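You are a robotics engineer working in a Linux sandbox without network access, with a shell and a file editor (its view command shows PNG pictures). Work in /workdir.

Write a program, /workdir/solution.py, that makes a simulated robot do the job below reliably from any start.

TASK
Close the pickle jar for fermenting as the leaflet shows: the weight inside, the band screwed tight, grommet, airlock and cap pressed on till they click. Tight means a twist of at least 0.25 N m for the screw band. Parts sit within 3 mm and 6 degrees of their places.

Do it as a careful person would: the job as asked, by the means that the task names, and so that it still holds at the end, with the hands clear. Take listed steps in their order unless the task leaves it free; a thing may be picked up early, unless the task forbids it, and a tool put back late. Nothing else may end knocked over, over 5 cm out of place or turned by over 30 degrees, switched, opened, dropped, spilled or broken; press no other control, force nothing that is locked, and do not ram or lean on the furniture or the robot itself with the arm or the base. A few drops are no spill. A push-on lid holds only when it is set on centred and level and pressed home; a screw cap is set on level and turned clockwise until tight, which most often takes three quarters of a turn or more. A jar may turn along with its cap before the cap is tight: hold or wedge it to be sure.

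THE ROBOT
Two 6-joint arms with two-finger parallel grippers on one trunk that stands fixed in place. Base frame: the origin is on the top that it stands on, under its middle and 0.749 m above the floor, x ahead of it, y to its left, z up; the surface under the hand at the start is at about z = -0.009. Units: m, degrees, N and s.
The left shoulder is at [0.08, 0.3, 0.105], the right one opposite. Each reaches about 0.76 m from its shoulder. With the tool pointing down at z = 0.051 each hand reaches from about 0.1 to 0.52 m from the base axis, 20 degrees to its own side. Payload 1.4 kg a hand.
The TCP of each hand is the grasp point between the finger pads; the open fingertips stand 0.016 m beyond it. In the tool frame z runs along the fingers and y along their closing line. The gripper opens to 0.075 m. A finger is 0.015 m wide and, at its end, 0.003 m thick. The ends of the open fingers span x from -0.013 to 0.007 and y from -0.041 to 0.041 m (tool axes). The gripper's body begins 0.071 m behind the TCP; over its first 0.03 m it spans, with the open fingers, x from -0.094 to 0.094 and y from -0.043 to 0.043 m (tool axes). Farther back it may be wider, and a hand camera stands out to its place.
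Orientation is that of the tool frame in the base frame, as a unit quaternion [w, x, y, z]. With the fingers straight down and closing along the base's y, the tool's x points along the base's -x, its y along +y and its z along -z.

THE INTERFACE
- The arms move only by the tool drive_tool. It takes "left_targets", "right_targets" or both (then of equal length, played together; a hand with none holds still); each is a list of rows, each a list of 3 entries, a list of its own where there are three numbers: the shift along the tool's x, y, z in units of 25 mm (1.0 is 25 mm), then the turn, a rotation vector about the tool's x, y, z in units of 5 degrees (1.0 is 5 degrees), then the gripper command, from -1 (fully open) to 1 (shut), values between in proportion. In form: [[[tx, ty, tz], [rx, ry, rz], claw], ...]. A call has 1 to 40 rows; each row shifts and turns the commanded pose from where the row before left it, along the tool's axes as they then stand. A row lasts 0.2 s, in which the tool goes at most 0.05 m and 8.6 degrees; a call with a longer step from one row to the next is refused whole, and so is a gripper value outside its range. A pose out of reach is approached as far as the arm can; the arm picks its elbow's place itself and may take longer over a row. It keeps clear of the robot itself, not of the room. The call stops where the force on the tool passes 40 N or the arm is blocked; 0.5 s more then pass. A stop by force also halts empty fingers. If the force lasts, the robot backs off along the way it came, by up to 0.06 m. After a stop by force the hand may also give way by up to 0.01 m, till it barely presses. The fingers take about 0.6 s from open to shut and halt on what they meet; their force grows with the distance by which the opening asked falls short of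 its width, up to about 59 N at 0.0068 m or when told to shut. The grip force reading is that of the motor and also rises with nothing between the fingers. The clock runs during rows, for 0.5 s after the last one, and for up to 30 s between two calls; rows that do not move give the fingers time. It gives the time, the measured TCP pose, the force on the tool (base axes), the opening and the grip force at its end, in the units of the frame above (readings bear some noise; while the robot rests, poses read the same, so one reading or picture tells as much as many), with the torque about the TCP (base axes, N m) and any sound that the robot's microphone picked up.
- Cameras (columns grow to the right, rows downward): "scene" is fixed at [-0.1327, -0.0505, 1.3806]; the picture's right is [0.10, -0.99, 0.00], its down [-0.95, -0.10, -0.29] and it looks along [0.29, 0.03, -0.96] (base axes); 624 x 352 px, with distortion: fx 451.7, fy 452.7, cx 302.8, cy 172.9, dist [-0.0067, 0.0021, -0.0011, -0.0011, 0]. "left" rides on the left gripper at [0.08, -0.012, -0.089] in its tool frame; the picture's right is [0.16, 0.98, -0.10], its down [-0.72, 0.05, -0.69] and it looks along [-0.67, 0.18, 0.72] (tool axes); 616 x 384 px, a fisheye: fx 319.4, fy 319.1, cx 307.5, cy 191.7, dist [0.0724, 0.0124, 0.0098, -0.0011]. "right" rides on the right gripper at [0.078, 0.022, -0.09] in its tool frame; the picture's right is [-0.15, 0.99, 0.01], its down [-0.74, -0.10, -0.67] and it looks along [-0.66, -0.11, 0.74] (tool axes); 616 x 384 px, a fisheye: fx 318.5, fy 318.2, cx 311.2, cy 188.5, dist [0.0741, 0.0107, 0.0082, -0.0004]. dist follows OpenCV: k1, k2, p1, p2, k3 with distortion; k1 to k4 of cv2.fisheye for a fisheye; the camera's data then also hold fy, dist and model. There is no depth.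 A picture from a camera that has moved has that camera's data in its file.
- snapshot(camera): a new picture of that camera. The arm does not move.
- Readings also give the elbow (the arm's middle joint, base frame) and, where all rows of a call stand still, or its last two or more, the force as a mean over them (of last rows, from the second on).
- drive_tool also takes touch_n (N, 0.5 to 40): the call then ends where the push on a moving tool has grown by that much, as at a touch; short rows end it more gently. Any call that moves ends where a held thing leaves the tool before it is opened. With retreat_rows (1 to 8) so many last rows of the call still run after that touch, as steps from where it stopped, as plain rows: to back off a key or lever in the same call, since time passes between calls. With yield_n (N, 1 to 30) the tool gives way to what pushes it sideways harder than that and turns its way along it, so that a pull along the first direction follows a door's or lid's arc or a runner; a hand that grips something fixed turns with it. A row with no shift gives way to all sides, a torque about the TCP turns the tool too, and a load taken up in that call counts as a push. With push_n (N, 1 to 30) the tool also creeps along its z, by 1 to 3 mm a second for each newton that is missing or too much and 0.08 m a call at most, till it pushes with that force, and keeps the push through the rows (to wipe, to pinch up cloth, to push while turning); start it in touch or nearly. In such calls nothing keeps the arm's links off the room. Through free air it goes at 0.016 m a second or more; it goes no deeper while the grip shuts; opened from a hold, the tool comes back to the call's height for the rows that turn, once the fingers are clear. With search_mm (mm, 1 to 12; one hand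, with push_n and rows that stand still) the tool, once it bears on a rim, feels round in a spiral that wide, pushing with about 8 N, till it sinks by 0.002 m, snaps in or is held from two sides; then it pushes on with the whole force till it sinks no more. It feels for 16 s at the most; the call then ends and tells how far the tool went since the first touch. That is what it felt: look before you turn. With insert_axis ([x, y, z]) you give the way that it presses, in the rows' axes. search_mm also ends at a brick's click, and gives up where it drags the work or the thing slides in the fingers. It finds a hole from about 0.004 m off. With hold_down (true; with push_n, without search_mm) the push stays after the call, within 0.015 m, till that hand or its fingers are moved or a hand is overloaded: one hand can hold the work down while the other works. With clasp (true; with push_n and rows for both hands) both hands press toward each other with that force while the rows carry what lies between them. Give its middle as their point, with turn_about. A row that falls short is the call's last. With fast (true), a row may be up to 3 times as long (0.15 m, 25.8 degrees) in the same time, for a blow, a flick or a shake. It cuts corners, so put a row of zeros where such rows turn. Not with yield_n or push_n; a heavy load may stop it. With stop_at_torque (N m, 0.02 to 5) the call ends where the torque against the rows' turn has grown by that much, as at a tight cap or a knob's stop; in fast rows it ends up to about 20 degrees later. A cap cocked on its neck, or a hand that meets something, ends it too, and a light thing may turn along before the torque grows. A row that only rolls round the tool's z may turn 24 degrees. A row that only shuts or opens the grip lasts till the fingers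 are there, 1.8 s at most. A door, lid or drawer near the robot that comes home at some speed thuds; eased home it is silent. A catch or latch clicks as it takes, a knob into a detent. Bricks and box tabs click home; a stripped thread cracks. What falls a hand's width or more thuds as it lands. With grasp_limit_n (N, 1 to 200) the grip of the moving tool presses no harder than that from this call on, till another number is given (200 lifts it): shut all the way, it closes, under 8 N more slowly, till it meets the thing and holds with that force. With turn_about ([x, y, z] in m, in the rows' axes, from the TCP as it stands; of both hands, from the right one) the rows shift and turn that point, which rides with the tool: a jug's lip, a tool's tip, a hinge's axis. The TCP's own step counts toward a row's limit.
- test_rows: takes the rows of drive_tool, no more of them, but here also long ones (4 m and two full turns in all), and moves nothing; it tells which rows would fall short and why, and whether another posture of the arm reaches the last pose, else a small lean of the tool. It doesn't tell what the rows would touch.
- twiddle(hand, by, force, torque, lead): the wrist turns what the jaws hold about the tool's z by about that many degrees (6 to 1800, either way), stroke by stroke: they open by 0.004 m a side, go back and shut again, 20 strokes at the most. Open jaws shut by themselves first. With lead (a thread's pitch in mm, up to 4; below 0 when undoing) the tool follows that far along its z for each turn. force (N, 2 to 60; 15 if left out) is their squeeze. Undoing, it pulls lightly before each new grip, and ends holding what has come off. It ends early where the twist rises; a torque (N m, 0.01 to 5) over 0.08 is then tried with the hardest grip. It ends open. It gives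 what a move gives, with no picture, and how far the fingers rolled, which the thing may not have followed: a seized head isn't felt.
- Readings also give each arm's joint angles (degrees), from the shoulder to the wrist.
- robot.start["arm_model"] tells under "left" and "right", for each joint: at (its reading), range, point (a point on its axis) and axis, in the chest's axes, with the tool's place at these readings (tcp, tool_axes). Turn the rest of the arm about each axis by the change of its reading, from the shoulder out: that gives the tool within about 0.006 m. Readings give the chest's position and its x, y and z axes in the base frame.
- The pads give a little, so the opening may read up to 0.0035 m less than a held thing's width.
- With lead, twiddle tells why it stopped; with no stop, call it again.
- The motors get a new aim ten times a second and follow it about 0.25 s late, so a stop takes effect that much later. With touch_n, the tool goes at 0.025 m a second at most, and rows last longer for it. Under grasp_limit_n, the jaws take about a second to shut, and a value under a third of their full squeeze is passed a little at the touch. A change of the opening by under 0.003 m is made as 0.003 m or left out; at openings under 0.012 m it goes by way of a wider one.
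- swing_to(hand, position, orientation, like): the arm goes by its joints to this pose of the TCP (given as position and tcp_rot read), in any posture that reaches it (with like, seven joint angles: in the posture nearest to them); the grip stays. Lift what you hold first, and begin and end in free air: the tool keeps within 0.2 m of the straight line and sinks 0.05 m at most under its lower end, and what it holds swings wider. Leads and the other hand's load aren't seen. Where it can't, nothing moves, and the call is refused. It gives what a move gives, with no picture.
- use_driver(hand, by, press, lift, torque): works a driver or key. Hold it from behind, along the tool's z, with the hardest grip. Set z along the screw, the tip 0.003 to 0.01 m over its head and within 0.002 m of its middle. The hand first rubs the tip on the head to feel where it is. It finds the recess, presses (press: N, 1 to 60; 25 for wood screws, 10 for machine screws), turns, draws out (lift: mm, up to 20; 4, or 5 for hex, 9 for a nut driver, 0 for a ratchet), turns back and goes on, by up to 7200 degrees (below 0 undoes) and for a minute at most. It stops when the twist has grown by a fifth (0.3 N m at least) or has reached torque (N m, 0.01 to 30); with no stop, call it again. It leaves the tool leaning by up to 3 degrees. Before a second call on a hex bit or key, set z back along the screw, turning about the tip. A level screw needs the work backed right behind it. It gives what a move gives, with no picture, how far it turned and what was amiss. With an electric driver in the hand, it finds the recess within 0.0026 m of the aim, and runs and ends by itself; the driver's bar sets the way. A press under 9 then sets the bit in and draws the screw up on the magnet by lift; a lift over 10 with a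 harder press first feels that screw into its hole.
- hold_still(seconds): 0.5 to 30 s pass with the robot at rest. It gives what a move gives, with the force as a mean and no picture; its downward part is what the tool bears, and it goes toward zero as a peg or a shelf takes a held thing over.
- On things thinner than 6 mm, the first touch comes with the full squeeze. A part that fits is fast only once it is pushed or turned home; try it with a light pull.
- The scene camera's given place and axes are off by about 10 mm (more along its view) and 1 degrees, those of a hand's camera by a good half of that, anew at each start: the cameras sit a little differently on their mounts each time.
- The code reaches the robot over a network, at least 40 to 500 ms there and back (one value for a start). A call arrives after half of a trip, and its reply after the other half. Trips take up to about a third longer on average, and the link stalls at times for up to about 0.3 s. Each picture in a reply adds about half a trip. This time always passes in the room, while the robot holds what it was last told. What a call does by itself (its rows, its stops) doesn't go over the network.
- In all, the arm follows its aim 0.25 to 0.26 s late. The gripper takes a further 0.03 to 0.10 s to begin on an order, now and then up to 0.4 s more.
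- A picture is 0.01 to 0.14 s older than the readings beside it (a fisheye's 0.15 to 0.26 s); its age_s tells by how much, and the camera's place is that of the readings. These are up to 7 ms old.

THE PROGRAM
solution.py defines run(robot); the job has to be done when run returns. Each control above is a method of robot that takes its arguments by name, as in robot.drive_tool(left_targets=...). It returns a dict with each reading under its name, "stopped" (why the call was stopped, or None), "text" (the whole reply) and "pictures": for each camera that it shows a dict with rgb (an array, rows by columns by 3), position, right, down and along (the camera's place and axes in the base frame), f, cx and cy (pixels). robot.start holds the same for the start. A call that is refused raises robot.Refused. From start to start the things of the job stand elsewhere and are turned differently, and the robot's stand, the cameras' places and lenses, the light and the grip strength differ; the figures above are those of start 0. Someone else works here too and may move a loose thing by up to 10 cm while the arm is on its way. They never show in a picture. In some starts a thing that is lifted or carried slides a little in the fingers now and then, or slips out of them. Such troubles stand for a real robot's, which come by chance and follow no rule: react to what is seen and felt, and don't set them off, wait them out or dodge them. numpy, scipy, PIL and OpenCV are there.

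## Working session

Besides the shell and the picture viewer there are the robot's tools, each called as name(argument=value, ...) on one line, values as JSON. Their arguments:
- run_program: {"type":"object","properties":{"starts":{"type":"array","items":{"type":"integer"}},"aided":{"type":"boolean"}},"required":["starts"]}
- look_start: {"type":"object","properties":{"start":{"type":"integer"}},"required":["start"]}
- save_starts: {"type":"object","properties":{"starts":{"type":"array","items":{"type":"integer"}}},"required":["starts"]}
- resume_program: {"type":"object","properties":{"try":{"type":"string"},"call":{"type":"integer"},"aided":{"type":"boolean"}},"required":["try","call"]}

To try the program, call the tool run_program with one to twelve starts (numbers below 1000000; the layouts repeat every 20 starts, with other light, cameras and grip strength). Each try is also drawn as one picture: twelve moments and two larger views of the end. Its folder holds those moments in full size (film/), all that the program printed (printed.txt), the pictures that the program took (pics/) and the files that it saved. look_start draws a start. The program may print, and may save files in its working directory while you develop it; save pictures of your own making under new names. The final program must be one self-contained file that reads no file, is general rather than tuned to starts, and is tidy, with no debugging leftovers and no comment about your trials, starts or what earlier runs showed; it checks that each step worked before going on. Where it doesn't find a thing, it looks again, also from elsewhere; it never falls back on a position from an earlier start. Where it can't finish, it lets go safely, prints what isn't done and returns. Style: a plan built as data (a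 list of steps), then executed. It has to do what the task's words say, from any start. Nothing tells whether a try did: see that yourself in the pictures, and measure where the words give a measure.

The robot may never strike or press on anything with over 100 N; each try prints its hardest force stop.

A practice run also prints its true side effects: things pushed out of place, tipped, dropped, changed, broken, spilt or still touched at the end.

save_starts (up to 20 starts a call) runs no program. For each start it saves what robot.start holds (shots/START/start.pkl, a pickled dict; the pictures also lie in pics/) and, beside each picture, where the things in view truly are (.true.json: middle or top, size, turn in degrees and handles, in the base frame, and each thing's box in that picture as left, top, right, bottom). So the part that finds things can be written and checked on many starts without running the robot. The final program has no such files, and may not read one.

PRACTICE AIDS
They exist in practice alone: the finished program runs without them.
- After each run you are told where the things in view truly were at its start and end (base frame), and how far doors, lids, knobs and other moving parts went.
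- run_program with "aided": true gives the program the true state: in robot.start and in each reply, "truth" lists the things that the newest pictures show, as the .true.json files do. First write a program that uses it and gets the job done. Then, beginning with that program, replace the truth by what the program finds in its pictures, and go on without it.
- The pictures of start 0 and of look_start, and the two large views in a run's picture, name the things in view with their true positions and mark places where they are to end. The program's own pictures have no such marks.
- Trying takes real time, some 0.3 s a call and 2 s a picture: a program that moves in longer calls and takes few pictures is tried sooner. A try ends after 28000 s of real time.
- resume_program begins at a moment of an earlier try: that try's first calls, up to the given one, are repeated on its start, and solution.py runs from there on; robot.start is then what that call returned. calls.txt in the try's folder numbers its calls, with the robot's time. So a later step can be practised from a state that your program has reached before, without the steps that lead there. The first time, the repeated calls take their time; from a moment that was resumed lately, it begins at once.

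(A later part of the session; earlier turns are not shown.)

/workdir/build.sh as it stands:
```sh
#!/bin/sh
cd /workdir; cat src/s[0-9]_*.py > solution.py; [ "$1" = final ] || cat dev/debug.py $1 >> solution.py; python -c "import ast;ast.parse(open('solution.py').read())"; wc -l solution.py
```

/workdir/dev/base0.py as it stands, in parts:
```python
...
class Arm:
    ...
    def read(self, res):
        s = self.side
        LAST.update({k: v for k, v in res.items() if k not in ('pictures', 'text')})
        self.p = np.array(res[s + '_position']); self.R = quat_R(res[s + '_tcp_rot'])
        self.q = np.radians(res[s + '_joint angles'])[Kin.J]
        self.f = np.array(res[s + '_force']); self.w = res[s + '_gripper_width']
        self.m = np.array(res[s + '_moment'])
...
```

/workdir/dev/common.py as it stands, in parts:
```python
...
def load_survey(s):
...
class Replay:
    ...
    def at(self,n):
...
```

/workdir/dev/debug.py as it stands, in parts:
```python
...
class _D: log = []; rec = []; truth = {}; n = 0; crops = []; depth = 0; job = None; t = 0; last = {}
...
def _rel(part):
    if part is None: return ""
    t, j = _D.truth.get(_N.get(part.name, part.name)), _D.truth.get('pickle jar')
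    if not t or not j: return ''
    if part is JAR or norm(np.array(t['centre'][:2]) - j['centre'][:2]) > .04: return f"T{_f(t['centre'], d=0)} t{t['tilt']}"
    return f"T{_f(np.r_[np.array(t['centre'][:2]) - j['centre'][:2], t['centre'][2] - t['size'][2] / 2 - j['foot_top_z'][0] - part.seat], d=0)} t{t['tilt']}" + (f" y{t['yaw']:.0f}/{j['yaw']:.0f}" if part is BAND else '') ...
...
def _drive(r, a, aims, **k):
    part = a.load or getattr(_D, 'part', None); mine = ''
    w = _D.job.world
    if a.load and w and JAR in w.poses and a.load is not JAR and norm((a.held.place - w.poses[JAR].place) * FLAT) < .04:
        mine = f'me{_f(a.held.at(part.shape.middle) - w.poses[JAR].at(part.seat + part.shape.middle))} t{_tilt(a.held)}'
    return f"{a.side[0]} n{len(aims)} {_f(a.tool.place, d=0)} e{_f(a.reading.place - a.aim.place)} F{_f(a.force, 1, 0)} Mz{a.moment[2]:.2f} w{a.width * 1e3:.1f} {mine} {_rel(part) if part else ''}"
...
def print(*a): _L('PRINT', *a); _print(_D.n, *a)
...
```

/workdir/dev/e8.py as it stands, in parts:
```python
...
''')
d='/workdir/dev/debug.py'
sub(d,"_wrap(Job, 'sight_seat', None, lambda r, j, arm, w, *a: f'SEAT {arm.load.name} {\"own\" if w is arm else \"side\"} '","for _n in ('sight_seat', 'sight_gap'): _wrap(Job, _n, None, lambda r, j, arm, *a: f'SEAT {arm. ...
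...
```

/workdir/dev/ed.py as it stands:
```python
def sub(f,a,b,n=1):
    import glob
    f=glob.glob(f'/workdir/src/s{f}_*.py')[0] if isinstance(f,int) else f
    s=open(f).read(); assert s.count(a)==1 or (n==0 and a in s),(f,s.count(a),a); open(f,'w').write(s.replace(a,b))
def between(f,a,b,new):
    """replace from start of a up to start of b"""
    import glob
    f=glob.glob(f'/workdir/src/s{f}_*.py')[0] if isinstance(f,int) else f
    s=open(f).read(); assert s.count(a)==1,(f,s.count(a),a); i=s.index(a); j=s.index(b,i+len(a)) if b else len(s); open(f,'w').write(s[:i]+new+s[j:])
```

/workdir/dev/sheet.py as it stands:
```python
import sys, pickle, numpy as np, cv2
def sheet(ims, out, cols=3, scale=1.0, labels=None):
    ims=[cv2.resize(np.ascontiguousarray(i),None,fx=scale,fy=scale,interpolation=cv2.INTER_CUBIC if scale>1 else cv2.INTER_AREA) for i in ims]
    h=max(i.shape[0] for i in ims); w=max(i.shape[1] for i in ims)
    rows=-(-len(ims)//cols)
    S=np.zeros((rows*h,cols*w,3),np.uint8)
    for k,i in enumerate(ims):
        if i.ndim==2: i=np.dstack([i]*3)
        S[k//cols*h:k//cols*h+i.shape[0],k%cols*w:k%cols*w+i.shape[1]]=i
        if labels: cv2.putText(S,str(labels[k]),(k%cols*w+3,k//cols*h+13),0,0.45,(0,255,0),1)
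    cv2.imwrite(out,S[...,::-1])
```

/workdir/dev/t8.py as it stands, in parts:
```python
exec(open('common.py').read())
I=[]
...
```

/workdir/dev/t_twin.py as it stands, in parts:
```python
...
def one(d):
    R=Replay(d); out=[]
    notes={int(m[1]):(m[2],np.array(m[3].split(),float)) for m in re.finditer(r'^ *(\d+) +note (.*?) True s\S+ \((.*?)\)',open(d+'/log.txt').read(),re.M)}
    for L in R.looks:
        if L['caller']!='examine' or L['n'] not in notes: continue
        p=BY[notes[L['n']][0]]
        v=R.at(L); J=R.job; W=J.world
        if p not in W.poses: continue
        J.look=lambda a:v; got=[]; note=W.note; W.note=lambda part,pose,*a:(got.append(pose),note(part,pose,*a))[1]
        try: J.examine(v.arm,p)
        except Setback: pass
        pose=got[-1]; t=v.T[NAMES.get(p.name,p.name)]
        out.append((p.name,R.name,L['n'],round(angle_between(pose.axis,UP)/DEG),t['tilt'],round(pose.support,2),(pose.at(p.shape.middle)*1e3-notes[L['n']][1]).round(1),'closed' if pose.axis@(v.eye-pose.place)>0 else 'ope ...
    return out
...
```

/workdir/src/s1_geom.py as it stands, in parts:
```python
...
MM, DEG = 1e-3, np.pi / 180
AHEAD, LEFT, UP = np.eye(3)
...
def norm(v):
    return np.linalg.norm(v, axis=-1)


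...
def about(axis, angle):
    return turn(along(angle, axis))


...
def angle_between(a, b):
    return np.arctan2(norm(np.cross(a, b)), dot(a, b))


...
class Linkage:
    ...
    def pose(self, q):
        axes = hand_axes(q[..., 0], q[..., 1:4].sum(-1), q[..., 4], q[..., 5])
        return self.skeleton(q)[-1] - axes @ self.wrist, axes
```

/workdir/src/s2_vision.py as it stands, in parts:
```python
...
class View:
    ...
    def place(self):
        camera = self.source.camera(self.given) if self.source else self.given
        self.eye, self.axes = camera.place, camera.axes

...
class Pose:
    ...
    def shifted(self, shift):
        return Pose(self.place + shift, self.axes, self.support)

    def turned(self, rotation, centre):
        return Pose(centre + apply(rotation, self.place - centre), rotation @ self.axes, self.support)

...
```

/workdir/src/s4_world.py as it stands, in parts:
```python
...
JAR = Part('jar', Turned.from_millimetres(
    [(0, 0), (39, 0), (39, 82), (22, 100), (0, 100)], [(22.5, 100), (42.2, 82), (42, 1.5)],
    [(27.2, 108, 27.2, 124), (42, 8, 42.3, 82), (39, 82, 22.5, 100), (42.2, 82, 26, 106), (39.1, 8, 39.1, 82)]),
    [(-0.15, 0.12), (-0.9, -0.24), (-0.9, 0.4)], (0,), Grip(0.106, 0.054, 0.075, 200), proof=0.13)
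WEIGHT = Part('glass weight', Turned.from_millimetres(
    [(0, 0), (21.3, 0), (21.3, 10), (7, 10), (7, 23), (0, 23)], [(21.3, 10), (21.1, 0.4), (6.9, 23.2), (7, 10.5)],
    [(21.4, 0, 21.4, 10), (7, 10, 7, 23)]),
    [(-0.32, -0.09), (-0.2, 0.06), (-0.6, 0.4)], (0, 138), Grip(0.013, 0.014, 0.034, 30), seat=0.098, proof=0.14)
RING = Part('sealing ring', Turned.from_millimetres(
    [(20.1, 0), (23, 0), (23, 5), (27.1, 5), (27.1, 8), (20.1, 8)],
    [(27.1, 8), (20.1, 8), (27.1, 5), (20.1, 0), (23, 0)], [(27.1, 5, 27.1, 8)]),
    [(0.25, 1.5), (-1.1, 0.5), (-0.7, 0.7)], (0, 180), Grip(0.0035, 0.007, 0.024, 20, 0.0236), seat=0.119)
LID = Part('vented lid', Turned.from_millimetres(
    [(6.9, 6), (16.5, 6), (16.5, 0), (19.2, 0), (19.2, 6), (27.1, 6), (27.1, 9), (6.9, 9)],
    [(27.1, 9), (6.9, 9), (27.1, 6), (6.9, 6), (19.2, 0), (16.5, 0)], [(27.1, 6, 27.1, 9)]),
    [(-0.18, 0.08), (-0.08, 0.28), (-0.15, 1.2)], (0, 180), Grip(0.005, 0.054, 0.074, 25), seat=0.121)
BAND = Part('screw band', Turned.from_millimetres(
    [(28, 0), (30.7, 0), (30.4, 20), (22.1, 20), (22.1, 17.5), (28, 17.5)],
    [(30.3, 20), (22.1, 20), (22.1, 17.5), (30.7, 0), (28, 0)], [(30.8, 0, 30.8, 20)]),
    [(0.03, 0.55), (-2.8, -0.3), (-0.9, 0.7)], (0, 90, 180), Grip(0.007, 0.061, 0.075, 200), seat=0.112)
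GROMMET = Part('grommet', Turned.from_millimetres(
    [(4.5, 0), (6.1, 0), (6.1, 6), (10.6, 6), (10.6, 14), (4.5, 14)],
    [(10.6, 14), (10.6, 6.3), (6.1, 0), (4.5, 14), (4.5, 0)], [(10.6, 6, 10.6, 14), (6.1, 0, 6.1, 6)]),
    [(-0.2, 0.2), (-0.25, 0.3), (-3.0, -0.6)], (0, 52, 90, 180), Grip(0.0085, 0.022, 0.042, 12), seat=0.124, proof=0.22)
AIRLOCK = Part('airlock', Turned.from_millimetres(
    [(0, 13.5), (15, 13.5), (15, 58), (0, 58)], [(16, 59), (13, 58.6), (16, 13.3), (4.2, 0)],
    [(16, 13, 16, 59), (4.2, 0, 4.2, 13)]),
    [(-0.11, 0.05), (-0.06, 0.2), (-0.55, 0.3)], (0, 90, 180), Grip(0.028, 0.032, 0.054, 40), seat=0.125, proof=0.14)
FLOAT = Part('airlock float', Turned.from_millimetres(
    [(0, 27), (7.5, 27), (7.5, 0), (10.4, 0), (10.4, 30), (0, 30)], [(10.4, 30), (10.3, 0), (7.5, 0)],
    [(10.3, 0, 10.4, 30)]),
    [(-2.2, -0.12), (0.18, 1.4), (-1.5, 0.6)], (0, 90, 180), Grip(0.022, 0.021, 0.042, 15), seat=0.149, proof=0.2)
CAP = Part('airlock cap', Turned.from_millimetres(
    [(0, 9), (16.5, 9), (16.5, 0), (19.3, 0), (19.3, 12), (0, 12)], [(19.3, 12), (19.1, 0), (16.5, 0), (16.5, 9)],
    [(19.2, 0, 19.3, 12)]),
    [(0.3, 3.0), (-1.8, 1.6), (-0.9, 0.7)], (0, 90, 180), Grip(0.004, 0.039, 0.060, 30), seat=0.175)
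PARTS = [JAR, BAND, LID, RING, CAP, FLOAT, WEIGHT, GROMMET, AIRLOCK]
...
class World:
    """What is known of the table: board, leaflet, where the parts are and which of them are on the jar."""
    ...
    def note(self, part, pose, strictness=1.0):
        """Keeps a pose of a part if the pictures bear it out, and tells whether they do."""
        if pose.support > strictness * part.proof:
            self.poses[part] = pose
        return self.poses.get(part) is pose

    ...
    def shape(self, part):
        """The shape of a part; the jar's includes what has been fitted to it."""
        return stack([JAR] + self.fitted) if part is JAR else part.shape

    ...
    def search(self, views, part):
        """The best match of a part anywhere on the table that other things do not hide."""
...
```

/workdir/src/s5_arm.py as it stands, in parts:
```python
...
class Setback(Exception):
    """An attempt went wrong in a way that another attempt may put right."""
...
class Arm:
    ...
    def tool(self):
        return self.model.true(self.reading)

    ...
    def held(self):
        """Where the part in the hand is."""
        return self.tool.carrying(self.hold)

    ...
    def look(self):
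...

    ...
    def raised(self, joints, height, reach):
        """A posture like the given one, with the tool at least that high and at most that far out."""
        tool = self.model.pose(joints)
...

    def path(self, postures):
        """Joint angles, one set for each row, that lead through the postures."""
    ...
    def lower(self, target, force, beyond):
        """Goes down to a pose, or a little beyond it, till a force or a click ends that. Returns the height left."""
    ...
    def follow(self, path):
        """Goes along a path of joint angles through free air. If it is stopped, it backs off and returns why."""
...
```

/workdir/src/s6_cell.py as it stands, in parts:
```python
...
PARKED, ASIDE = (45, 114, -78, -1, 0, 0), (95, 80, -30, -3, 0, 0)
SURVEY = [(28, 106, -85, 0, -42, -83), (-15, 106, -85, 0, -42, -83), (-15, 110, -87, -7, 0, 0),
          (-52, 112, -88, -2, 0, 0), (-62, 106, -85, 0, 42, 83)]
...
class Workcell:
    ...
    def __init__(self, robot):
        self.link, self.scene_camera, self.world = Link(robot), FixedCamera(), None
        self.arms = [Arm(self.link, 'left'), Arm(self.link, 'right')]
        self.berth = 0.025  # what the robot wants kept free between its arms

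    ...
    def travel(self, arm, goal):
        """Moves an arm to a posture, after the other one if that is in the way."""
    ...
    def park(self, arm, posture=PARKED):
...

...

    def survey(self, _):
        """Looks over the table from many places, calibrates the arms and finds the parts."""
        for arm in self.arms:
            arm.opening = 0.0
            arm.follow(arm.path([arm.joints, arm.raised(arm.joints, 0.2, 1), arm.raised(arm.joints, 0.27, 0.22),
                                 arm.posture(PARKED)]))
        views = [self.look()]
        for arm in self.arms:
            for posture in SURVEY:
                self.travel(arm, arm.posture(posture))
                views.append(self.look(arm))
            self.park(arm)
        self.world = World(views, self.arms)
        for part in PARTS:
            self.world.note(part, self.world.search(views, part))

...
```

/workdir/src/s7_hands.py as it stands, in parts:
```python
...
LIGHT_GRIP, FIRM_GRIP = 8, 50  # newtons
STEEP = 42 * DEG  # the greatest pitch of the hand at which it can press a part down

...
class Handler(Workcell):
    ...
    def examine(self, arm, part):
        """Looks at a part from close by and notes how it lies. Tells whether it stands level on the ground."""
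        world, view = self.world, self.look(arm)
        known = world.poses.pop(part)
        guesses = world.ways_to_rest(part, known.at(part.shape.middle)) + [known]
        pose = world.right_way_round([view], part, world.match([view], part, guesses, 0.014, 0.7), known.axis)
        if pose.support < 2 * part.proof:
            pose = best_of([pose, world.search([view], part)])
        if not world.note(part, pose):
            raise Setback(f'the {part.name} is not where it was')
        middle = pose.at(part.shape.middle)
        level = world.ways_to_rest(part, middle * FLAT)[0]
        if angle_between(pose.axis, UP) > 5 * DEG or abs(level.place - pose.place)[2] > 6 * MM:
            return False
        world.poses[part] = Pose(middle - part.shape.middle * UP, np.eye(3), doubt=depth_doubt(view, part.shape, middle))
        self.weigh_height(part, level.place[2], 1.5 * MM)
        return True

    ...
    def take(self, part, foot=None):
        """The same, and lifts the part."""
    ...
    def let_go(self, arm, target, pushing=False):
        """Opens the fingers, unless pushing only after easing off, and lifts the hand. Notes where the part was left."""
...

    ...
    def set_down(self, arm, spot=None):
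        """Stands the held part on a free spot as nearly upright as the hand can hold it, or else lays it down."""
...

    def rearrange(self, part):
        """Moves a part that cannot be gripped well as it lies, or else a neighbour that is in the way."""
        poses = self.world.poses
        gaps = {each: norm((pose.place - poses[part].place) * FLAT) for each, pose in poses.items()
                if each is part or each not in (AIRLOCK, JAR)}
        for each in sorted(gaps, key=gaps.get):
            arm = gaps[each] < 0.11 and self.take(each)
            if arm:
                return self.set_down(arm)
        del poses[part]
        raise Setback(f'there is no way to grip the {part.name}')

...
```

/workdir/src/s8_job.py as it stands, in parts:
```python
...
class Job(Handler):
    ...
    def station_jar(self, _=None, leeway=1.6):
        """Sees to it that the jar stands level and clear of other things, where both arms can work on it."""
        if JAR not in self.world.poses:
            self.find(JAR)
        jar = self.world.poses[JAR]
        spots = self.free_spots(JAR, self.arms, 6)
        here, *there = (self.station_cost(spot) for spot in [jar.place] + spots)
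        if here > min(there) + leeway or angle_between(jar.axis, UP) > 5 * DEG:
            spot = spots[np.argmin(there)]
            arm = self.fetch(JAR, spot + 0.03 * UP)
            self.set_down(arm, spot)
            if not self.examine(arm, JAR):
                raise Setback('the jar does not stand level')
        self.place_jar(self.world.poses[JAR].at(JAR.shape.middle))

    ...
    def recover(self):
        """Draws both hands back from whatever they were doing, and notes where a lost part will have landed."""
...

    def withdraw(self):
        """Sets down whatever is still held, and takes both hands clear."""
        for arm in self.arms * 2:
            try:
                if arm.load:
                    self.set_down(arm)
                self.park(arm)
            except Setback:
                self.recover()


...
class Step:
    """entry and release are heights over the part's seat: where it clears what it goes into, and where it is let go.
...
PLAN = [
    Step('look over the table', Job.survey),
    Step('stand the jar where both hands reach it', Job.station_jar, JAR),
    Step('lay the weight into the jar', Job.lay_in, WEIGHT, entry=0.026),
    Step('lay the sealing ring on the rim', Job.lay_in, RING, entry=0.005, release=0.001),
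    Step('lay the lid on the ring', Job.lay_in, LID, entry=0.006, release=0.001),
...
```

View /workdir/v/a.png

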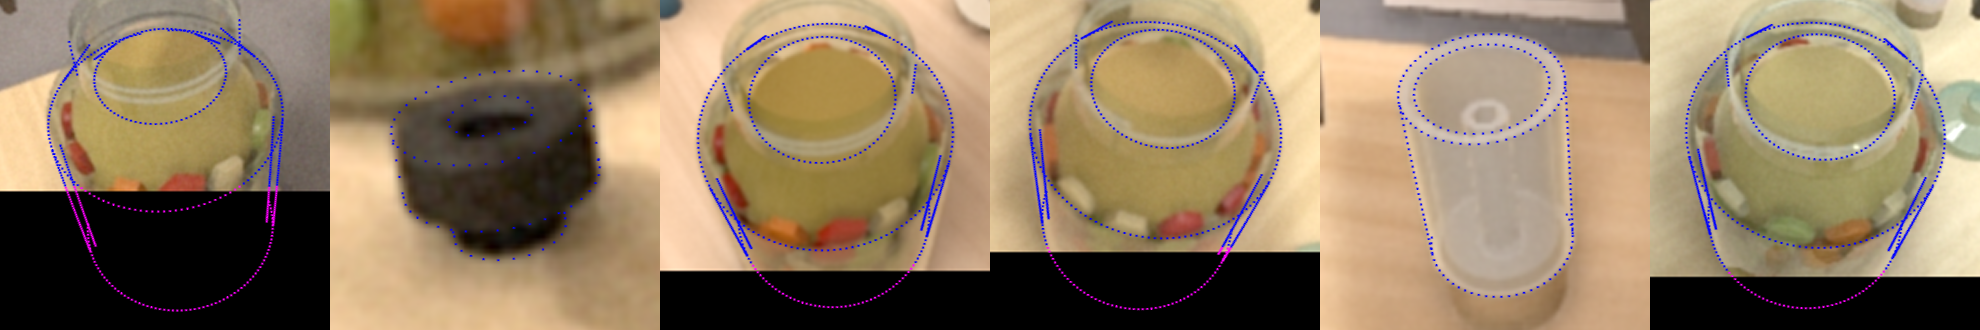

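```bash
cd /workdir/dev && cat > e.py <<'E'
from ed import *
sub(7,"if angle_between(pose.axis, UP) > 5 * DEG or","if angle_between(pose.axis, UP) > TIPPED or")
sub(8,"angle_between(jar.axis, UP) > 5 * DEG","angle_between(jar.axis, UP) > TIPPED")
sub(7,"STEEP = 42","TIPPED = 7 * DEG  # a part that seems to lean less than this stands level\nSTEEP = 42")
between(6,"    def survey(self, _):",None,'''    def tour(self, arm):
        """Views of the table from an empty hand, from somewhat different places each time."""
        views, veer = [], (0, 8, -7, 4)[self.tours[arm] % 4] * DEG * np.eye(6)[0]
        self.tours[arm] += 1
        arm.opening = 0.0
        for posture in SURVEY:
            with suppress(Setback):
                self.travel(arm, arm.posture(posture) + veer)
                views.append(self.look(arm))
        self.park(arm)
        return views

    def survey(self, _):
        """Looks over the table from many places, calibrates the arms and finds the parts."""
        self.world = None
        for arm in self.arms:
            arm.opening = 0.0
            arm.follow(arm.path([arm.joints, arm.raised(arm.joints, 0.2, 1), arm.raised(arm.joints, 0.27, 0.22),
                                 arm.posture(PARKED)]))
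        views = [self.look()] + [view for arm in self.arms for view in self.tour(arm)]
        world = World(views, self.arms)
        if sum(world.note(part, world.search(views, part)) for part in PARTS) < len(PARTS) - 2:
            raise Setback('too few of the parts were seen')
        self.world = world

    def find(self, part):
        """Looks for a part, first from where the cameras are and then from elsewhere."""
        self.world.poses.pop(part, None)
        views = [self.look(arm) for arm in (None, *self.arms)]
        for arm in self.arms:
            if self.world.note(part, self.world.search(views, part), 1.5):
                return
            views += [] if arm.load else self.tour(arm)
        if not self.world.note(part, self.world.search(views, part)):
            raise Setback(f'the {part.name} is nowhere to be seen')
''')
sub(6,"        self.berth = 0.025","        self.tours = dict.fromkeys(self.arms, 0)\n        self.berth = 0.025")
sub(7,"    def rearrange(self",'''    def leave(self, arm):
        """Lowers the held part on to whatever is under it, and lets go."""
        target = arm.tool.shifted((self.world.table - arm.held.place[2]) * UP)
        arm.lower(target, 6, 6 * MM)
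        self.let_go(arm, target)

    def rearrange(self''')
between(8,"    def withdraw","            except Setback:\n                self.recover()",'''    def withdraw(self):
        """Sets down whatever is still held, if need be right where it is, and takes both hands clear."""
        for put_away, arm in product((self.set_down, self.set_down, self.leave), self.arms):
            try:
                if arm.load:
                    put_away(arm)
                self.park(arm)
''')
sub('/workdir/dev/debug.py',"if a.load and w and JAR","if a.load and w and JAR")
E
python e.py; for i in 1 2 3 4 5 6 7 8; do tail -c 60 ../src/s${i}_*.py | od -c | tail -3 | head -2; done | tail -4
python - <<'E'
exec(open('common.py').read())
B={s:[round(x,3) for x in load_survey(s)[2]['jar']['centre'][:2]]+[round(x,3) for x in load_survey(s)[2]['cap']['centre'][:2]] for s in range(20)}
open('inject.py','w').write(f'''
_LAY = {B}
_MAXCALLS = 1500
_WHAT = {{1: (CAP, FLOAT), 8: (LID, GROMMET), 14: (RING, AIRLOCK), 15: (BAND, WEIGHT), 18: (CAP, GROMMET), 19: (LID, FLOAT), 17: (BAND, AIRLOCK), 12: (RING, WEIGHT)}}
def _mess(job, step):
    sig = _D.truth['pickle jar']['centre'][:2] + _D.truth['airlock cap']['centre'][:2]
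    if not hasattr(_D, 'todo'): _D.todo = list(_WHAT.get(min(_LAY, key=lambda k: norm(np.array(_LAY[k]) - sig)), ()))
    while _D.todo:
        part = _D.part = _D.todo.pop()
        pitches = np.arange(-60, 60, 5) * DEG
        job.pitch_costs = lambda *a: (pitches, 10 * abs(pitches + 50 * DEG))
        try: arm = job.take(part)
        finally: del job.pitch_costs
        if arm:
            arm.hold = arm.hold.turned(about(LEFT, np.pi), arm.hold.at(part.shape.middle))
            job.set_down(arm)
            del job.world.poses[part]
            job.park(arm); job.look(); print('MESSED', part.name, _rel(part))
            job.find(part)
PLAN.insert(1, Step('mess', _mess))
''')
E
cd .. && ./build.sh dev/inject.py
```

```text
0000040   d       g   r   i   p       o   n       t   h   e       {   p
0000060   a   r   t   .   n   a   m   e   }   '   )  \n
0000040       e   l   s   e       '   T   h   e       j   a   r       i
0000060   s       c   l   o   s   e   d   .   '   )  \n
2189 solution.py
```

run_program(starts=[61,68,74,75,78,79,77,72,42,43,44,53], aided=true)

```text
start 61: the program ran to its end; ended at 1031 s after 584 calls; force stops 0; side effects: none; picture: runs/022_start61/film.png
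truly, at the start (base frame, m): pickle jar middle [0.296, 0.099, 0.07], turned 83.0 degrees; glass weight middle [0.449, 0.319, 0.02], turned -75.0 degrees; sealing ring middle [0.273, 0.254, 0.012], turned 104.0 degrees; vented lid middle [0.386, 0.144, 0.013], turned -142.0 degrees; airlock float middle [0.245, -0.146, 0.008], turned 49.0 degrees; screw band middle [0.251, 0.348, 0.018], turned -170.0 degrees; grommet middle [0.183, -0.078, 0.015], turned 115.0 degrees; airlock middle [0.373, 0.004, 0.042], turned -93.0 degrees; airlock cap middle [0.36, -0.094, 0.014], turned 46.0 degrees; pickling board middle [0.328, 0.127, 0.009], turned -93.0 degrees; pickling leaflet middle [0.584, -0.095, 0.126], turned -93.0 degrees
truly, at the end (base frame, m): pickle jar middle [0.238, 0.064, 0.07], turned 61.0 degrees; vented lid middle [0.238, 0.063, 0.134], turned -177.0 degrees; screw band middle [0.238, 0.064, 0.131], turned -77.0 degrees; grommet middle [0.238, 0.063, 0.139], turned 141.0 degrees; airlock middle [0.238, 0.063, 0.163], turned -76.0 degrees; airlock cap middle [0.238, 0.063, 0.19], turned 45.0 degrees; vinegar cruet middle [0.124, -0.688, 0.065], turned -131.0 degrees; cruet stand middle [0.268, -0.736, 0.008], turned -141.0 degrees
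33 Setback: the fingers did not come down beside the airlock float.
39 Setback: the fingers did not come down beside the airlock cap.
96 Setback: there is no way to grip the glass weight.
584 The jar is closed.

start 68: the program ran to its end; ended at 202 s after 63 calls; force stops 0; side effects: none; picture: runs/022_start68/film.png
truly, at the start (base frame, m): pickle jar middle [0.3, -0.174, 0.07], turned -52.0 degrees; glass weight middle [0.466, 0.162, 0.02], turned -67.0 degrees; sealing ring middle [0.358, 0.24, 0.012], turned 13.0 degrees; vented lid middle [0.411, 0.002, 0.013], turned -54.0 degrees; airlock float middle [0.304, -0.085, 0.023], turned -92.0 degrees; screw band middle [0.262, 0.01, 0.018], turned 33.0 degrees; grommet middle [0.28, 0.064, 0.015], turned -178.0 degrees; airlock middle [0.418, -0.059, 0.042], turned -59.0 degrees; airlock cap middle [0.42, -0.111, 0.014], turned 171.0 degrees; pickling board middle [0.347, 0.05, 0.009], turned -80.0 degrees; pickling leaflet middle [0.638, -0.091, 0.126], turned -81.0 degrees; vinegar cruet middle [0.342, -0.693, 0.065], turned -30.0 degrees
truly, at the end (base frame, m): pickle jar middle [0.3, -0.174, 0.07], turned -52.0 degrees; glass weight middle [0.466, 0.162, 0.02], turned -67.0 degrees; sealing ring middle [0.358, 0.24, 0.012], turned 13.0 degrees; vented lid middle [0.41, 0.002, 0.013], turned -54.0 degrees; airlock float middle [0.304, -0.085, 0.023], turned -92.0 degrees; screw band middle [0.262, 0.01, 0.018], turned 33.0 degrees; grommet middle [0.362, 0.1, 0.015], turned -173.0 degrees; airlock middle [0.418, -0.059, 0.042], turned -59.0 degrees; airlock cap middle [0.42, -0.111, 0.014], turned 171.0 degrees; vinegar cruet middle [0.342, -0.693, 0.065], turned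 -30.0 degrees
29 Setback: the grommet is not where it was.
47 Setback: there is no way to set the vented lid down.
47 Setback: there is no way to set the vented lid down.
47 Setback: there is no way to set the vented lid down.
47 Setback: there is no way to set the vented lid down.
47 Setback: there is no way to set the vented lid down.
47 Setback: there is no way to set the vented lid down.
47 Setback: there is no way to set the vented lid down.
47 Setback: there is no way to set the vented lid down.
47 Setback: there is no way to set the vented lid down.
63 Not done: stand the jar where both hands reach it; lay the weight into the jar; lay the sealing ring on the rim; lay the lid on the ring; screw the band tight; press the grommet into the lid; press the airlock into the grommet; put the float into the airlock; press the cap on the airlock

start 74: the program ran to its end; ended at 1391 s after 710 calls; force stops 0; side effects: none; picture: runs/022_start74/film.png
truly, at the start (base frame, m): pickle jar middle [0.28, 0.072, 0.069], turned 22.0 degrees; glass weight middle [0.278, -0.092, 0.019], turned -42.0 degrees; sealing ring middle [0.432, 0.167, 0.011], turned 12.0 degrees; vented lid middle [0.414, 0.084, 0.012], turned -59.0 degrees; airlock float middle [0.266, -0.21, 0.022], turned -90.0 degrees; screw band middle [0.199, 0.041, 0.017], turned -172.0 degrees; grommet middle [0.164, -0.115, 0.014], turned 41.0 degrees; airlock middle [0.348, -0.124, 0.041], turned -174.0 degrees; airlock cap middle [0.419, -0.194, 0.013], turned -157.0 degrees; pickling leaflet middle [0.59, -0.221, 0.125], turned -87.0 degrees; pickling board middle [0.302, -0.002, 0.008], turned -92.0 degrees
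truly, at the end (base frame, m): pickle jar middle [0.333, -0.006, 0.069], turned 2.0 degrees; glass weight middle [0.335, -0.006, 0.117], turned -56.0 degrees; vented lid middle [0.333, -0.006, 0.133], turned 8.0 degrees; screw band middle [0.333, -0.006, 0.13], turned -12.0 degrees; grommet middle [0.333, -0.006, 0.138], turned 68.0 degrees; airlock middle [0.333, -0.006, 0.162], turned 165.0 degrees; airlock cap middle [0.333, -0.006, 0.188], turned -123.0 degrees; rack upright middle [0.212, 0.76, 0.064], turned -87.0 degrees; rack upright middle [0.276, 0.764, 0.064], turned -87.0 degrees; end cap middle [0.137, 0.757, 0.003], turned -87.0 degrees; rack upright middle [0.209, 0.82, 0.064], turned -87.0 degrees; rack upright middle [0.273, 0.824, 0.064], turned -87.0 degrees
34 Setback: the hand met something on its way.
43 Setback: the fingers did not come down beside the sealing ring.
53 Setback: the jar slipped out of the fingers.
200 Setback: the vented lid is nowhere to be seen.
225 Setback: the vented lid is nowhere to be seen.
250 Setback: the vented lid is nowhere to be seen.
275 Setback: the vented lid is nowhere to be seen.
301 Setback: the hand does not come to rest where it should.
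710 The jar is closed.

start 75: the program ran to its end; ended at 1434 s after 676 calls; force stops 0; side effects: none; picture: runs/022_start75/film.png
truly, at the start (base frame, m): pickle jar middle [0.268, -0.153, 0.07], turned 24.0 degrees; glass weight middle [0.268, 0.187, 0.019], turned 37.0 degrees; sealing ring middle [0.409, 0.017, 0.012], turned -36.0 degrees; vented lid middle [0.383, 0.253, -0.003], turned -25.0 degrees; airlock float middle [0.21, -0.032, 0.023], turned -149.0 degrees; screw band middle [0.422, 0.099, 0.018], turned 69.0 degrees; grommet middle [0.359, -0.094, 0.015], turned 12.0 degrees; airlock middle [0.366, -0.18, 0.041], turned -98.0 degrees; airlock cap middle [0.3, -0.313, -0.001], turned -1.0 degrees; pickling leaflet middle [0.584, -0.229, 0.126], turned -95.0 degrees; pickling board middle [0.334, -0.054, 0.009], turned -98.0 degrees
truly, at the end (base frame, m): pickle jar middle [0.237, -0.134, 0.07], turned 22.0 degrees; glass weight middle [0.235, -0.135, 0.117], turned -126.0 degrees; vented lid middle [0.237, -0.134, 0.133], turned -87.0 degrees; airlock float middle [0.237, -0.134, 0.172], turned -156.0 degrees; screw band middle [0.237, -0.134, 0.131], turned 174.0 degrees; grommet middle [0.237, -0.134, 0.139], turned 60.0 degrees; airlock middle [0.237, -0.134, 0.163], turned -87.0 degrees; airlock cap middle [0.237, -0.134, 0.189], turned 139.0 degrees; vinegar cruet middle [0.097, -0.749, 0.065], turned -64.0 degrees
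50 MESSED glass weight T(334 -36 19) t0
85 MESSED screw band T(254 47 18) t180
266 Setback: the hand met something on its way.
628 Setback: the pictures do not agree on how the airlock cap lies.
676 The jar is closed.

start 78: the program ran to its end; ended at 1045 s after 561 calls; force stops 0; side effects: none; picture: runs/022_start78/film.png
truly, at the start (base frame, m): pickle jar middle [0.446, 0.125, 0.075], turned -87.0 degrees; glass weight middle [0.275, 0.292, 0.024], turned -139.0 degrees; sealing ring middle [0.281, 0.023, 0.017], turned 162.0 degrees; vented lid middle [0.385, 0.015, 0.017], turned 160.0 degrees; airlock float middle [0.439, 0.05, 0.028], turned 122.0 degrees; screw band middle [0.363, 0.288, 0.023], turned 97.0 degrees; grommet middle [0.272, 0.09, 0.02], turned -118.0 degrees; airlock middle [0.384, -0.061, 0.046], turned -93.0 degrees; airlock cap middle [0.356, -0.172, 0.019], turned -7.0 degrees; pickling leaflet middle [0.588, -0.209, 0.131], turned -96.0 degrees; pickling board middle [0.34, 0.061, 0.014], turned -93.0 degrees
truly, at the end (base frame, m): pickle jar middle [0.253, -0.089, 0.075], turned -147.0 degrees; glass weight middle [0.253, -0.09, 0.122], turned 126.0 degrees; vented lid middle [0.253, -0.089, 0.138], turned 122.0 degrees; screw band middle [0.253, -0.089, 0.136], turned -172.0 degrees; grommet middle [0.253, -0.089, 0.144], turned -129.0 degrees; airlock middle [0.253, -0.089, 0.168], turned -104.0 degrees; airlock cap middle [0.253, -0.089, 0.194], turned -86.0 degrees; vinegar cruet middle [0.122, -0.735, 0.07], turned -97.0 degrees; cruet stand middle [0.229, -0.809, 0.013], turned -97.0 degrees
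32 Setback: the fingers did not come down beside the grommet.
39 Setback: the fingers did not come down beside the airlock cap.
561 The jar is closed.

start 79: the program ran to its end; ended at 1229 s after 575 calls; force stops 0; side effects: none; picture: runs/022_start79/film.png
truly, at the start (base frame, m): pickle jar middle [0.193, -0.049, 0.077], turned 5.0 degrees; glass weight middle [0.463, 0.271, 0.026], turned 99.0 degrees; sealing ring middle [0.373, 0.367, 0.004], turned 166.0 degrees; vented lid middle [0.248, 0.291, 0.019], turned 44.0 degrees; airlock float middle [0.18, 0.069, 0.03], turned -148.0 degrees; screw band middle [0.388, 0.037, 0.025], turned -134.0 degrees; grommet middle [0.375, 0.251, 0.022], turned 138.0 degrees; airlock middle [0.334, -0.029, 0.048], turned -103.0 degrees; airlock cap middle [0.274, -0.167, 0.006], turned 168.0 degrees; pickling leaflet middle [0.528, -0.141, 0.132], turned -102.0 degrees; pickling board middle [0.313, 0.1, 0.016], turned -103.0 degrees
truly, at the end (base frame, m): pickle jar middle [0.233, 0.008, 0.077], turned -9.0 degrees; glass weight middle [0.233, 0.008, 0.124], turned 30.0 degrees; vented lid middle [0.232, 0.008, 0.14], turned -56.0 degrees; screw band middle [0.233, 0.008, 0.138], turned 9.0 degrees; grommet middle [0.232, 0.008, 0.146], turned 86.0 degrees; airlock middle [0.232, 0.008, 0.169], turned 177.0 degrees; airlock cap middle [0.232, 0.008, 0.196], turned 152.0 degrees; cruet stand middle [0.11, -0.71, 0.015], turned -103.0 degrees; vinegar cruet middle [0.0, -0.683, 0.072], turned -137.0 degrees; cruet leaflet middle [0.358, -0.805, 0.132], turned -103.0 degrees; pickling board middle [0.313, 0.1, 0.016], turned -103.0 degrees
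33 Setback: the fingers did not come down beside the airlock float.
37 Setback: the hand met something on its way.
162 Setback: the sealing ring does not sit in its place.
575 The jar is closed.

start 77: the program ran to its end; ended at 1523 s after 850 calls; force stops 0; side effects: none; picture: runs/022_start77/film.png
truly, at the start (base frame, m): pickle jar middle [0.286, -0.033, 0.07], turned -138.0 degrees; glass weight middle [0.325, -0.15, 0.019], turned -6.0 degrees; sealing ring middle [0.235, 0.223, 0.006], turned 113.0 degrees; vented lid middle [0.233, 0.106, 0.012], turned -142.0 degrees; airlock float middle [0.399, -0.058, 0.023], turned 128.0 degrees; screw band middle [0.325, 0.169, 0.018], turned 74.0 degrees; grommet middle [0.438, -0.081, 0.015], turned 3.0 degrees; airlock middle [0.402, -0.155, 0.041], turned -91.0 degrees; airlock cap middle [0.409, -0.261, 0.014], turned -115.0 degrees; pickling leaflet middle [0.617, -0.291, 0.125], turned -92.0 degrees; pickling board middle [0.354, -0.033, 0.009], turned -91.0 degrees
truly, at the end (base frame, m): pickle jar middle [0.276, -0.006, 0.07], turned -145.0 degrees; glass weight middle [0.277, -0.007, 0.117], turned 9.0 degrees; vented lid middle [0.277, -0.006, 0.133], turned -147.0 degrees; screw band middle [0.276, -0.006, 0.131], turned -144.0 degrees; grommet middle [0.277, -0.006, 0.139], turned 38.0 degrees; airlock middle [0.277, -0.006, 0.162], turned 114.0 degrees; airlock cap middle [0.277, -0.006, 0.189], turned -69.0 degrees; rack upright middle [0.38, 0.766, 0.065], turned -91.0 degrees; vinegar cruet middle [0.167, -0.822, 0.065], turned -90.0 degrees
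51 MESSED airlock T(421 -199 24) t90
76 Setback: the airlock is nowhere to be seen.
84 Setback: the fingers did not come down beside the screw band.
457 Setback: the airlock is nowhere to be seen.
482 Setback: the airlock is nowhere to be seen.
507 Setback: the airlock is nowhere to be seen.
540 Setback: the pictures do not agree on how the airlock lies.
548 Setback: the pictures do not agree on how the airlock lies.
580 Setback: the airlock has tipped in the fingers.
635 Setback: the airlock has tipped in the fingers.
850 The jar is closed.

start 72: the program ran to its end; ended at 923 s after 550 calls; force stops 0; side effects: none; picture: runs/022_start72/film.png
truly, at the start (base frame, m): pickle jar middle [0.293, -0.085, 0.074], turned -32.0 degrees; glass weight middle [0.44, 0.006, 0.024], turned -130.0 degrees; sealing ring middle [0.221, 0.157, 0.016], turned 90.0 degrees; vented lid middle [0.31, 0.215, 0.002], turned -58.0 degrees; airlock float middle [0.453, -0.086, 0.027], turned 7.0 degrees; screw band middle [0.406, 0.213, 0.016], turned -8.0 degrees; grommet middle [0.203, 0.074, 0.019], turned 35.0 degrees; airlock middle [0.396, -0.169, 0.046], turned -86.0 degrees; airlock cap middle [0.455, -0.13, 0.018], turned 138.0 degrees; pickling leaflet middle [0.614, -0.2, 0.13], turned -87.0 degrees; pickling board middle [0.338, -0.053, 0.013], turned -86.0 degrees
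truly, at the end (base frame, m): pickle jar middle [0.271, -0.003, 0.074], turned -26.0 degrees; glass weight middle [0.272, -0.003, 0.122], turned -125.0 degrees; vented lid middle [0.271, -0.003, 0.138], turned -43.0 degrees; screw band middle [0.271, -0.003, 0.135], turned 108.0 degrees; grommet middle [0.271, -0.003, 0.143], turned 37.0 degrees; airlock middle [0.271, -0.003, 0.167], turned -55.0 degrees; airlock cap middle [0.271, -0.003, 0.193], turned 170.0 degrees; vinegar cruet middle [0.247, -0.795, 0.069], turned -87.0 degrees
31 Setback: the hand met something on its way.
41 Setback: the fingers did not come down beside the sealing ring.
550 The jar is closed.

start 42: the program ran to its end; ended at 917 s after 532 calls; force stops 0; side effects: none; picture: runs/022_start42/film.png
truly, at the start (base frame, m): pickle jar middle [0.35, 0.045, 0.072], turned 6.0 degrees; glass weight middle [0.412, 0.244, 0.021], turned 5.0 degrees; sealing ring middle [0.275, 0.289, 0.014], turned 98.0 degrees; vented lid middle [0.394, 0.34, -0.001], turned 57.0 degrees; airlock float middle [0.323, -0.047, 0.025], turned 68.0 degrees; screw band middle [0.512, 0.127, 0.017], turned 115.0 degrees; grommet middle [0.304, -0.195, 0.002], turned -116.0 degrees; airlock middle [0.402, -0.065, 0.043], turned -94.0 degrees; airlock cap middle [0.458, -0.111, 0.016], turned 108.0 degrees; pickling leaflet middle [0.615, -0.16, 0.127], turned -94.0 degrees; pickling board middle [0.36, 0.058, 0.011], turned -94.0 degrees; vinegar cruet middle [0.201, -0.684, 0.067], turned -114.0 degrees
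truly, at the end (base frame, m): pickle jar middle [0.261, 0.025, 0.072], turned -16.0 degrees; glass weight middle [0.26, 0.027, 0.119], turned -49.0 degrees; vented lid middle [0.262, 0.025, 0.135], turned -49.0 degrees; screw band middle [0.261, 0.025, 0.133], turned -95.0 degrees; grommet middle [0.262, 0.025, 0.141], turned -139.0 degrees; airlock middle [0.262, 0.025, 0.164], turned -73.0 degrees; airlock cap middle [0.262, 0.025, 0.191], turned 137.0 degrees; vinegar cruet middle [0.201, -0.684, 0.067], turned -114.0 degrees; cruet stand middle [0.292, -0.774, 0.01], turned -94.0 degrees
532 The jar is closed.

start 43: the program ran to its end; ended at 892 s after 536 calls; force stops 0; side effects: none; picture: runs/022_start43/film.png
truly, at the start (base frame, m): pickle jar middle [0.212, 0.128, 0.073], turned -126.0 degrees; glass weight middle [0.439, 0.057, 0.022], turned 24.0 degrees; sealing ring middle [0.416, 0.121, 0.015], turned 28.0 degrees; vented lid middle [0.31, -0.096, 0.015], turned -83.0 degrees; airlock float middle [0.409, -0.086, 0.026], turned -55.0 degrees; screw band middle [0.35, 0.158, 0.021], turned -111.0 degrees; grommet middle [0.216, -0.019, 0.018], turned -179.0 degrees; airlock middle [0.347, -0.177, 0.044], turned -95.0 degrees; airlock cap middle [0.29, -0.267, 0.017], turned -90.0 degrees; pickling leaflet middle [0.55, -0.255, 0.128], turned -97.0 degrees; pickling board middle [0.309, -0.053, 0.012], turned -95.0 degrees
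truly, at the end (base frame, m): pickle jar middle [0.264, 0.071, 0.073], turned -128.0 degrees; vented lid middle [0.264, 0.07, 0.136], turned -78.0 degrees; airlock float middle [0.264, 0.071, 0.175], turned -53.0 degrees; screw band middle [0.264, 0.071, 0.133], turned -66.0 degrees; grommet middle [0.264, 0.07, 0.142], turned -171.0 degrees; airlock middle [0.264, 0.07, 0.165], turned -55.0 degrees; airlock cap middle [0.264, 0.07, 0.192], turned -13.0 degrees; rack upright middle [0.386, 0.753, 0.068], turned -98.0 degrees; pickling leaflet middle [0.55, -0.255, 0.128], turned -97.0 degrees; vinegar cruet middle [0.093, -0.796, 0.068], turned -98.0 degrees; end cap middle [0.333, 0.775, 0.007], turned -109.0 degrees
536 The jar is closed.

start 44: the program ran to its end; ended at 1195 s after 576 calls; force stops 0; side effects: none; picture: runs/022_start44/film.png
truly, at the start (base frame, m): pickle jar middle [0.153, 0.052, 0.07], turned -140.0 degrees; glass weight middle [0.459, 0.18, 0.005], turned -53.0 degrees; sealing ring middle [0.359, 0.238, -0.003], turned 159.0 degrees; vented lid middle [0.348, -0.089, 0.013], turned -60.0 degrees; airlock float middle [-0.018, -0.113, 0.004], turned 61.0 degrees; screw band middle [0.449, 0.04, 0.018], turned -13.0 degrees; grommet middle [0.266, 0.194, 0.015], turned -57.0 degrees; airlock middle [0.227, -0.15, 0.042], turned -116.0 degrees; airlock cap middle [0.293, -0.198, 0.014], turned -96.0 degrees; pickling leaflet middle [0.358, -0.344, 0.126], turned -126.0 degrees; pickling board middle [0.258, -0.023, 0.009], turned -126.0 degrees
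truly, at the end (base frame, m): pickle jar middle [0.271, 0.001, 0.07], turned -124.0 degrees; glass weight middle [0.272, -0.001, 0.118], turned -90.0 degrees; vented lid middle [0.271, 0.001, 0.134], turned -105.0 degrees; airlock float middle [0.415, -0.006, 0.019], turned 76.0 degrees; screw band middle [0.271, 0.001, 0.131], turned 140.0 degrees; airlock middle [0.271, 0.001, 0.163], turned -96.0 degrees; airlock cap middle [0.294, -0.198, 0.014], turned -96.0 degrees; pickling leaflet middle [0.358, -0.344, 0.126], turned -126.0 degrees
417 Setback: there is no way to grip the airlock float.
443 Setback: there is no way to grip the airlock float.
480 Setback: the hand does not come to rest where it should.
522 Setback: the pictures do not agree on how the airlock float lies.
535 Setback: the pictures do not agree on how the airlock float lies.
548 Setback: the pictures do not agree on how the airlock float lies.
561 Setback: the pictures do not agree on how the airlock float lies.
574 Setback: the pictures do not agree on how the airlock float lies.
576 Not done: put the float into the airlock; press the cap on the airlock

start 53: the program ran to its end; ended at 323 s after 174 calls; force stops 0; side effects: none; picture: runs/022_start53/film.png
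truly, at the start (base frame, m): pickle jar middle [0.285, 0.157, 0.069], turned -104.0 degrees; glass weight middle [0.2, 0.036, 0.019], turned -171.0 degrees; sealing ring middle [0.368, 0.146, 0.011], turned -179.0 degrees; vented lid middle [0.147, 0.208, 0.012], turned -129.0 degrees; airlock float middle [0.2, -0.115, 0.007], turned 45.0 degrees; screw band middle [0.314, 0.378, 0.017], turned 154.0 degrees; grommet middle [0.38, 0.284, 0.014], turned 178.0 degrees; airlock middle [0.333, 0.045, 0.041], turned -90.0 degrees; airlock cap middle [0.391, -0.01, 0.013], turned 144.0 degrees; pickling board middle [0.282, 0.165, 0.008], turned -90.0 degrees; pickling leaflet middle [0.565, -0.044, 0.125], turned -88.0 degrees; vinegar cruet middle [0.208, -0.631, 0.064], turned -87.0 degrees; cruet stand middle [0.326, -0.684, 0.007], turned -87.0 degrees
truly, at the end (base frame, m): pickle jar middle [0.269, 0.141, 0.069], turned -112.0 degrees; glass weight middle [0.27, 0.141, 0.117], turned -126.0 degrees; sealing ring middle [0.27, 0.141, 0.13], turned 63.0 degrees; vented lid middle [0.147, 0.208, 0.012], turned -129.0 degrees; airlock float middle [0.2, -0.115, 0.007], turned 45.0 degrees; screw band middle [0.314, 0.378, 0.017], turned 154.0 degrees; grommet middle [0.38, 0.284, 0.014], turned 178.0 degrees; airlock middle [0.333, 0.045, 0.041], turned -90.0 degrees; airlock cap middle [0.391, -0.01, 0.013], turned 144.0 degrees; vinegar cruet middle [0.208, -0.631, 0.064], turned -87.0 degrees; cruet stand middle [0.326, -0.684, 0.007], turned -87.0 degrees
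143 Setback: the hand met something on its way.
147 Setback: the hand met something on its way.
151 Setback: the hand met something on its way.
155 Setback: the hand met something on its way.
159 Setback: the hand met something on its way.
163 Setback: the hand met something on its way.
167 Setback: the hand met something on its way.
171 Setback: the hand met something on its way.
174 Not done: lay the lid on the ring; screw the band tight; press the grommet into the lid; press the airlock into the grommet; put the float into the airlock; press the cap on the airlock
```

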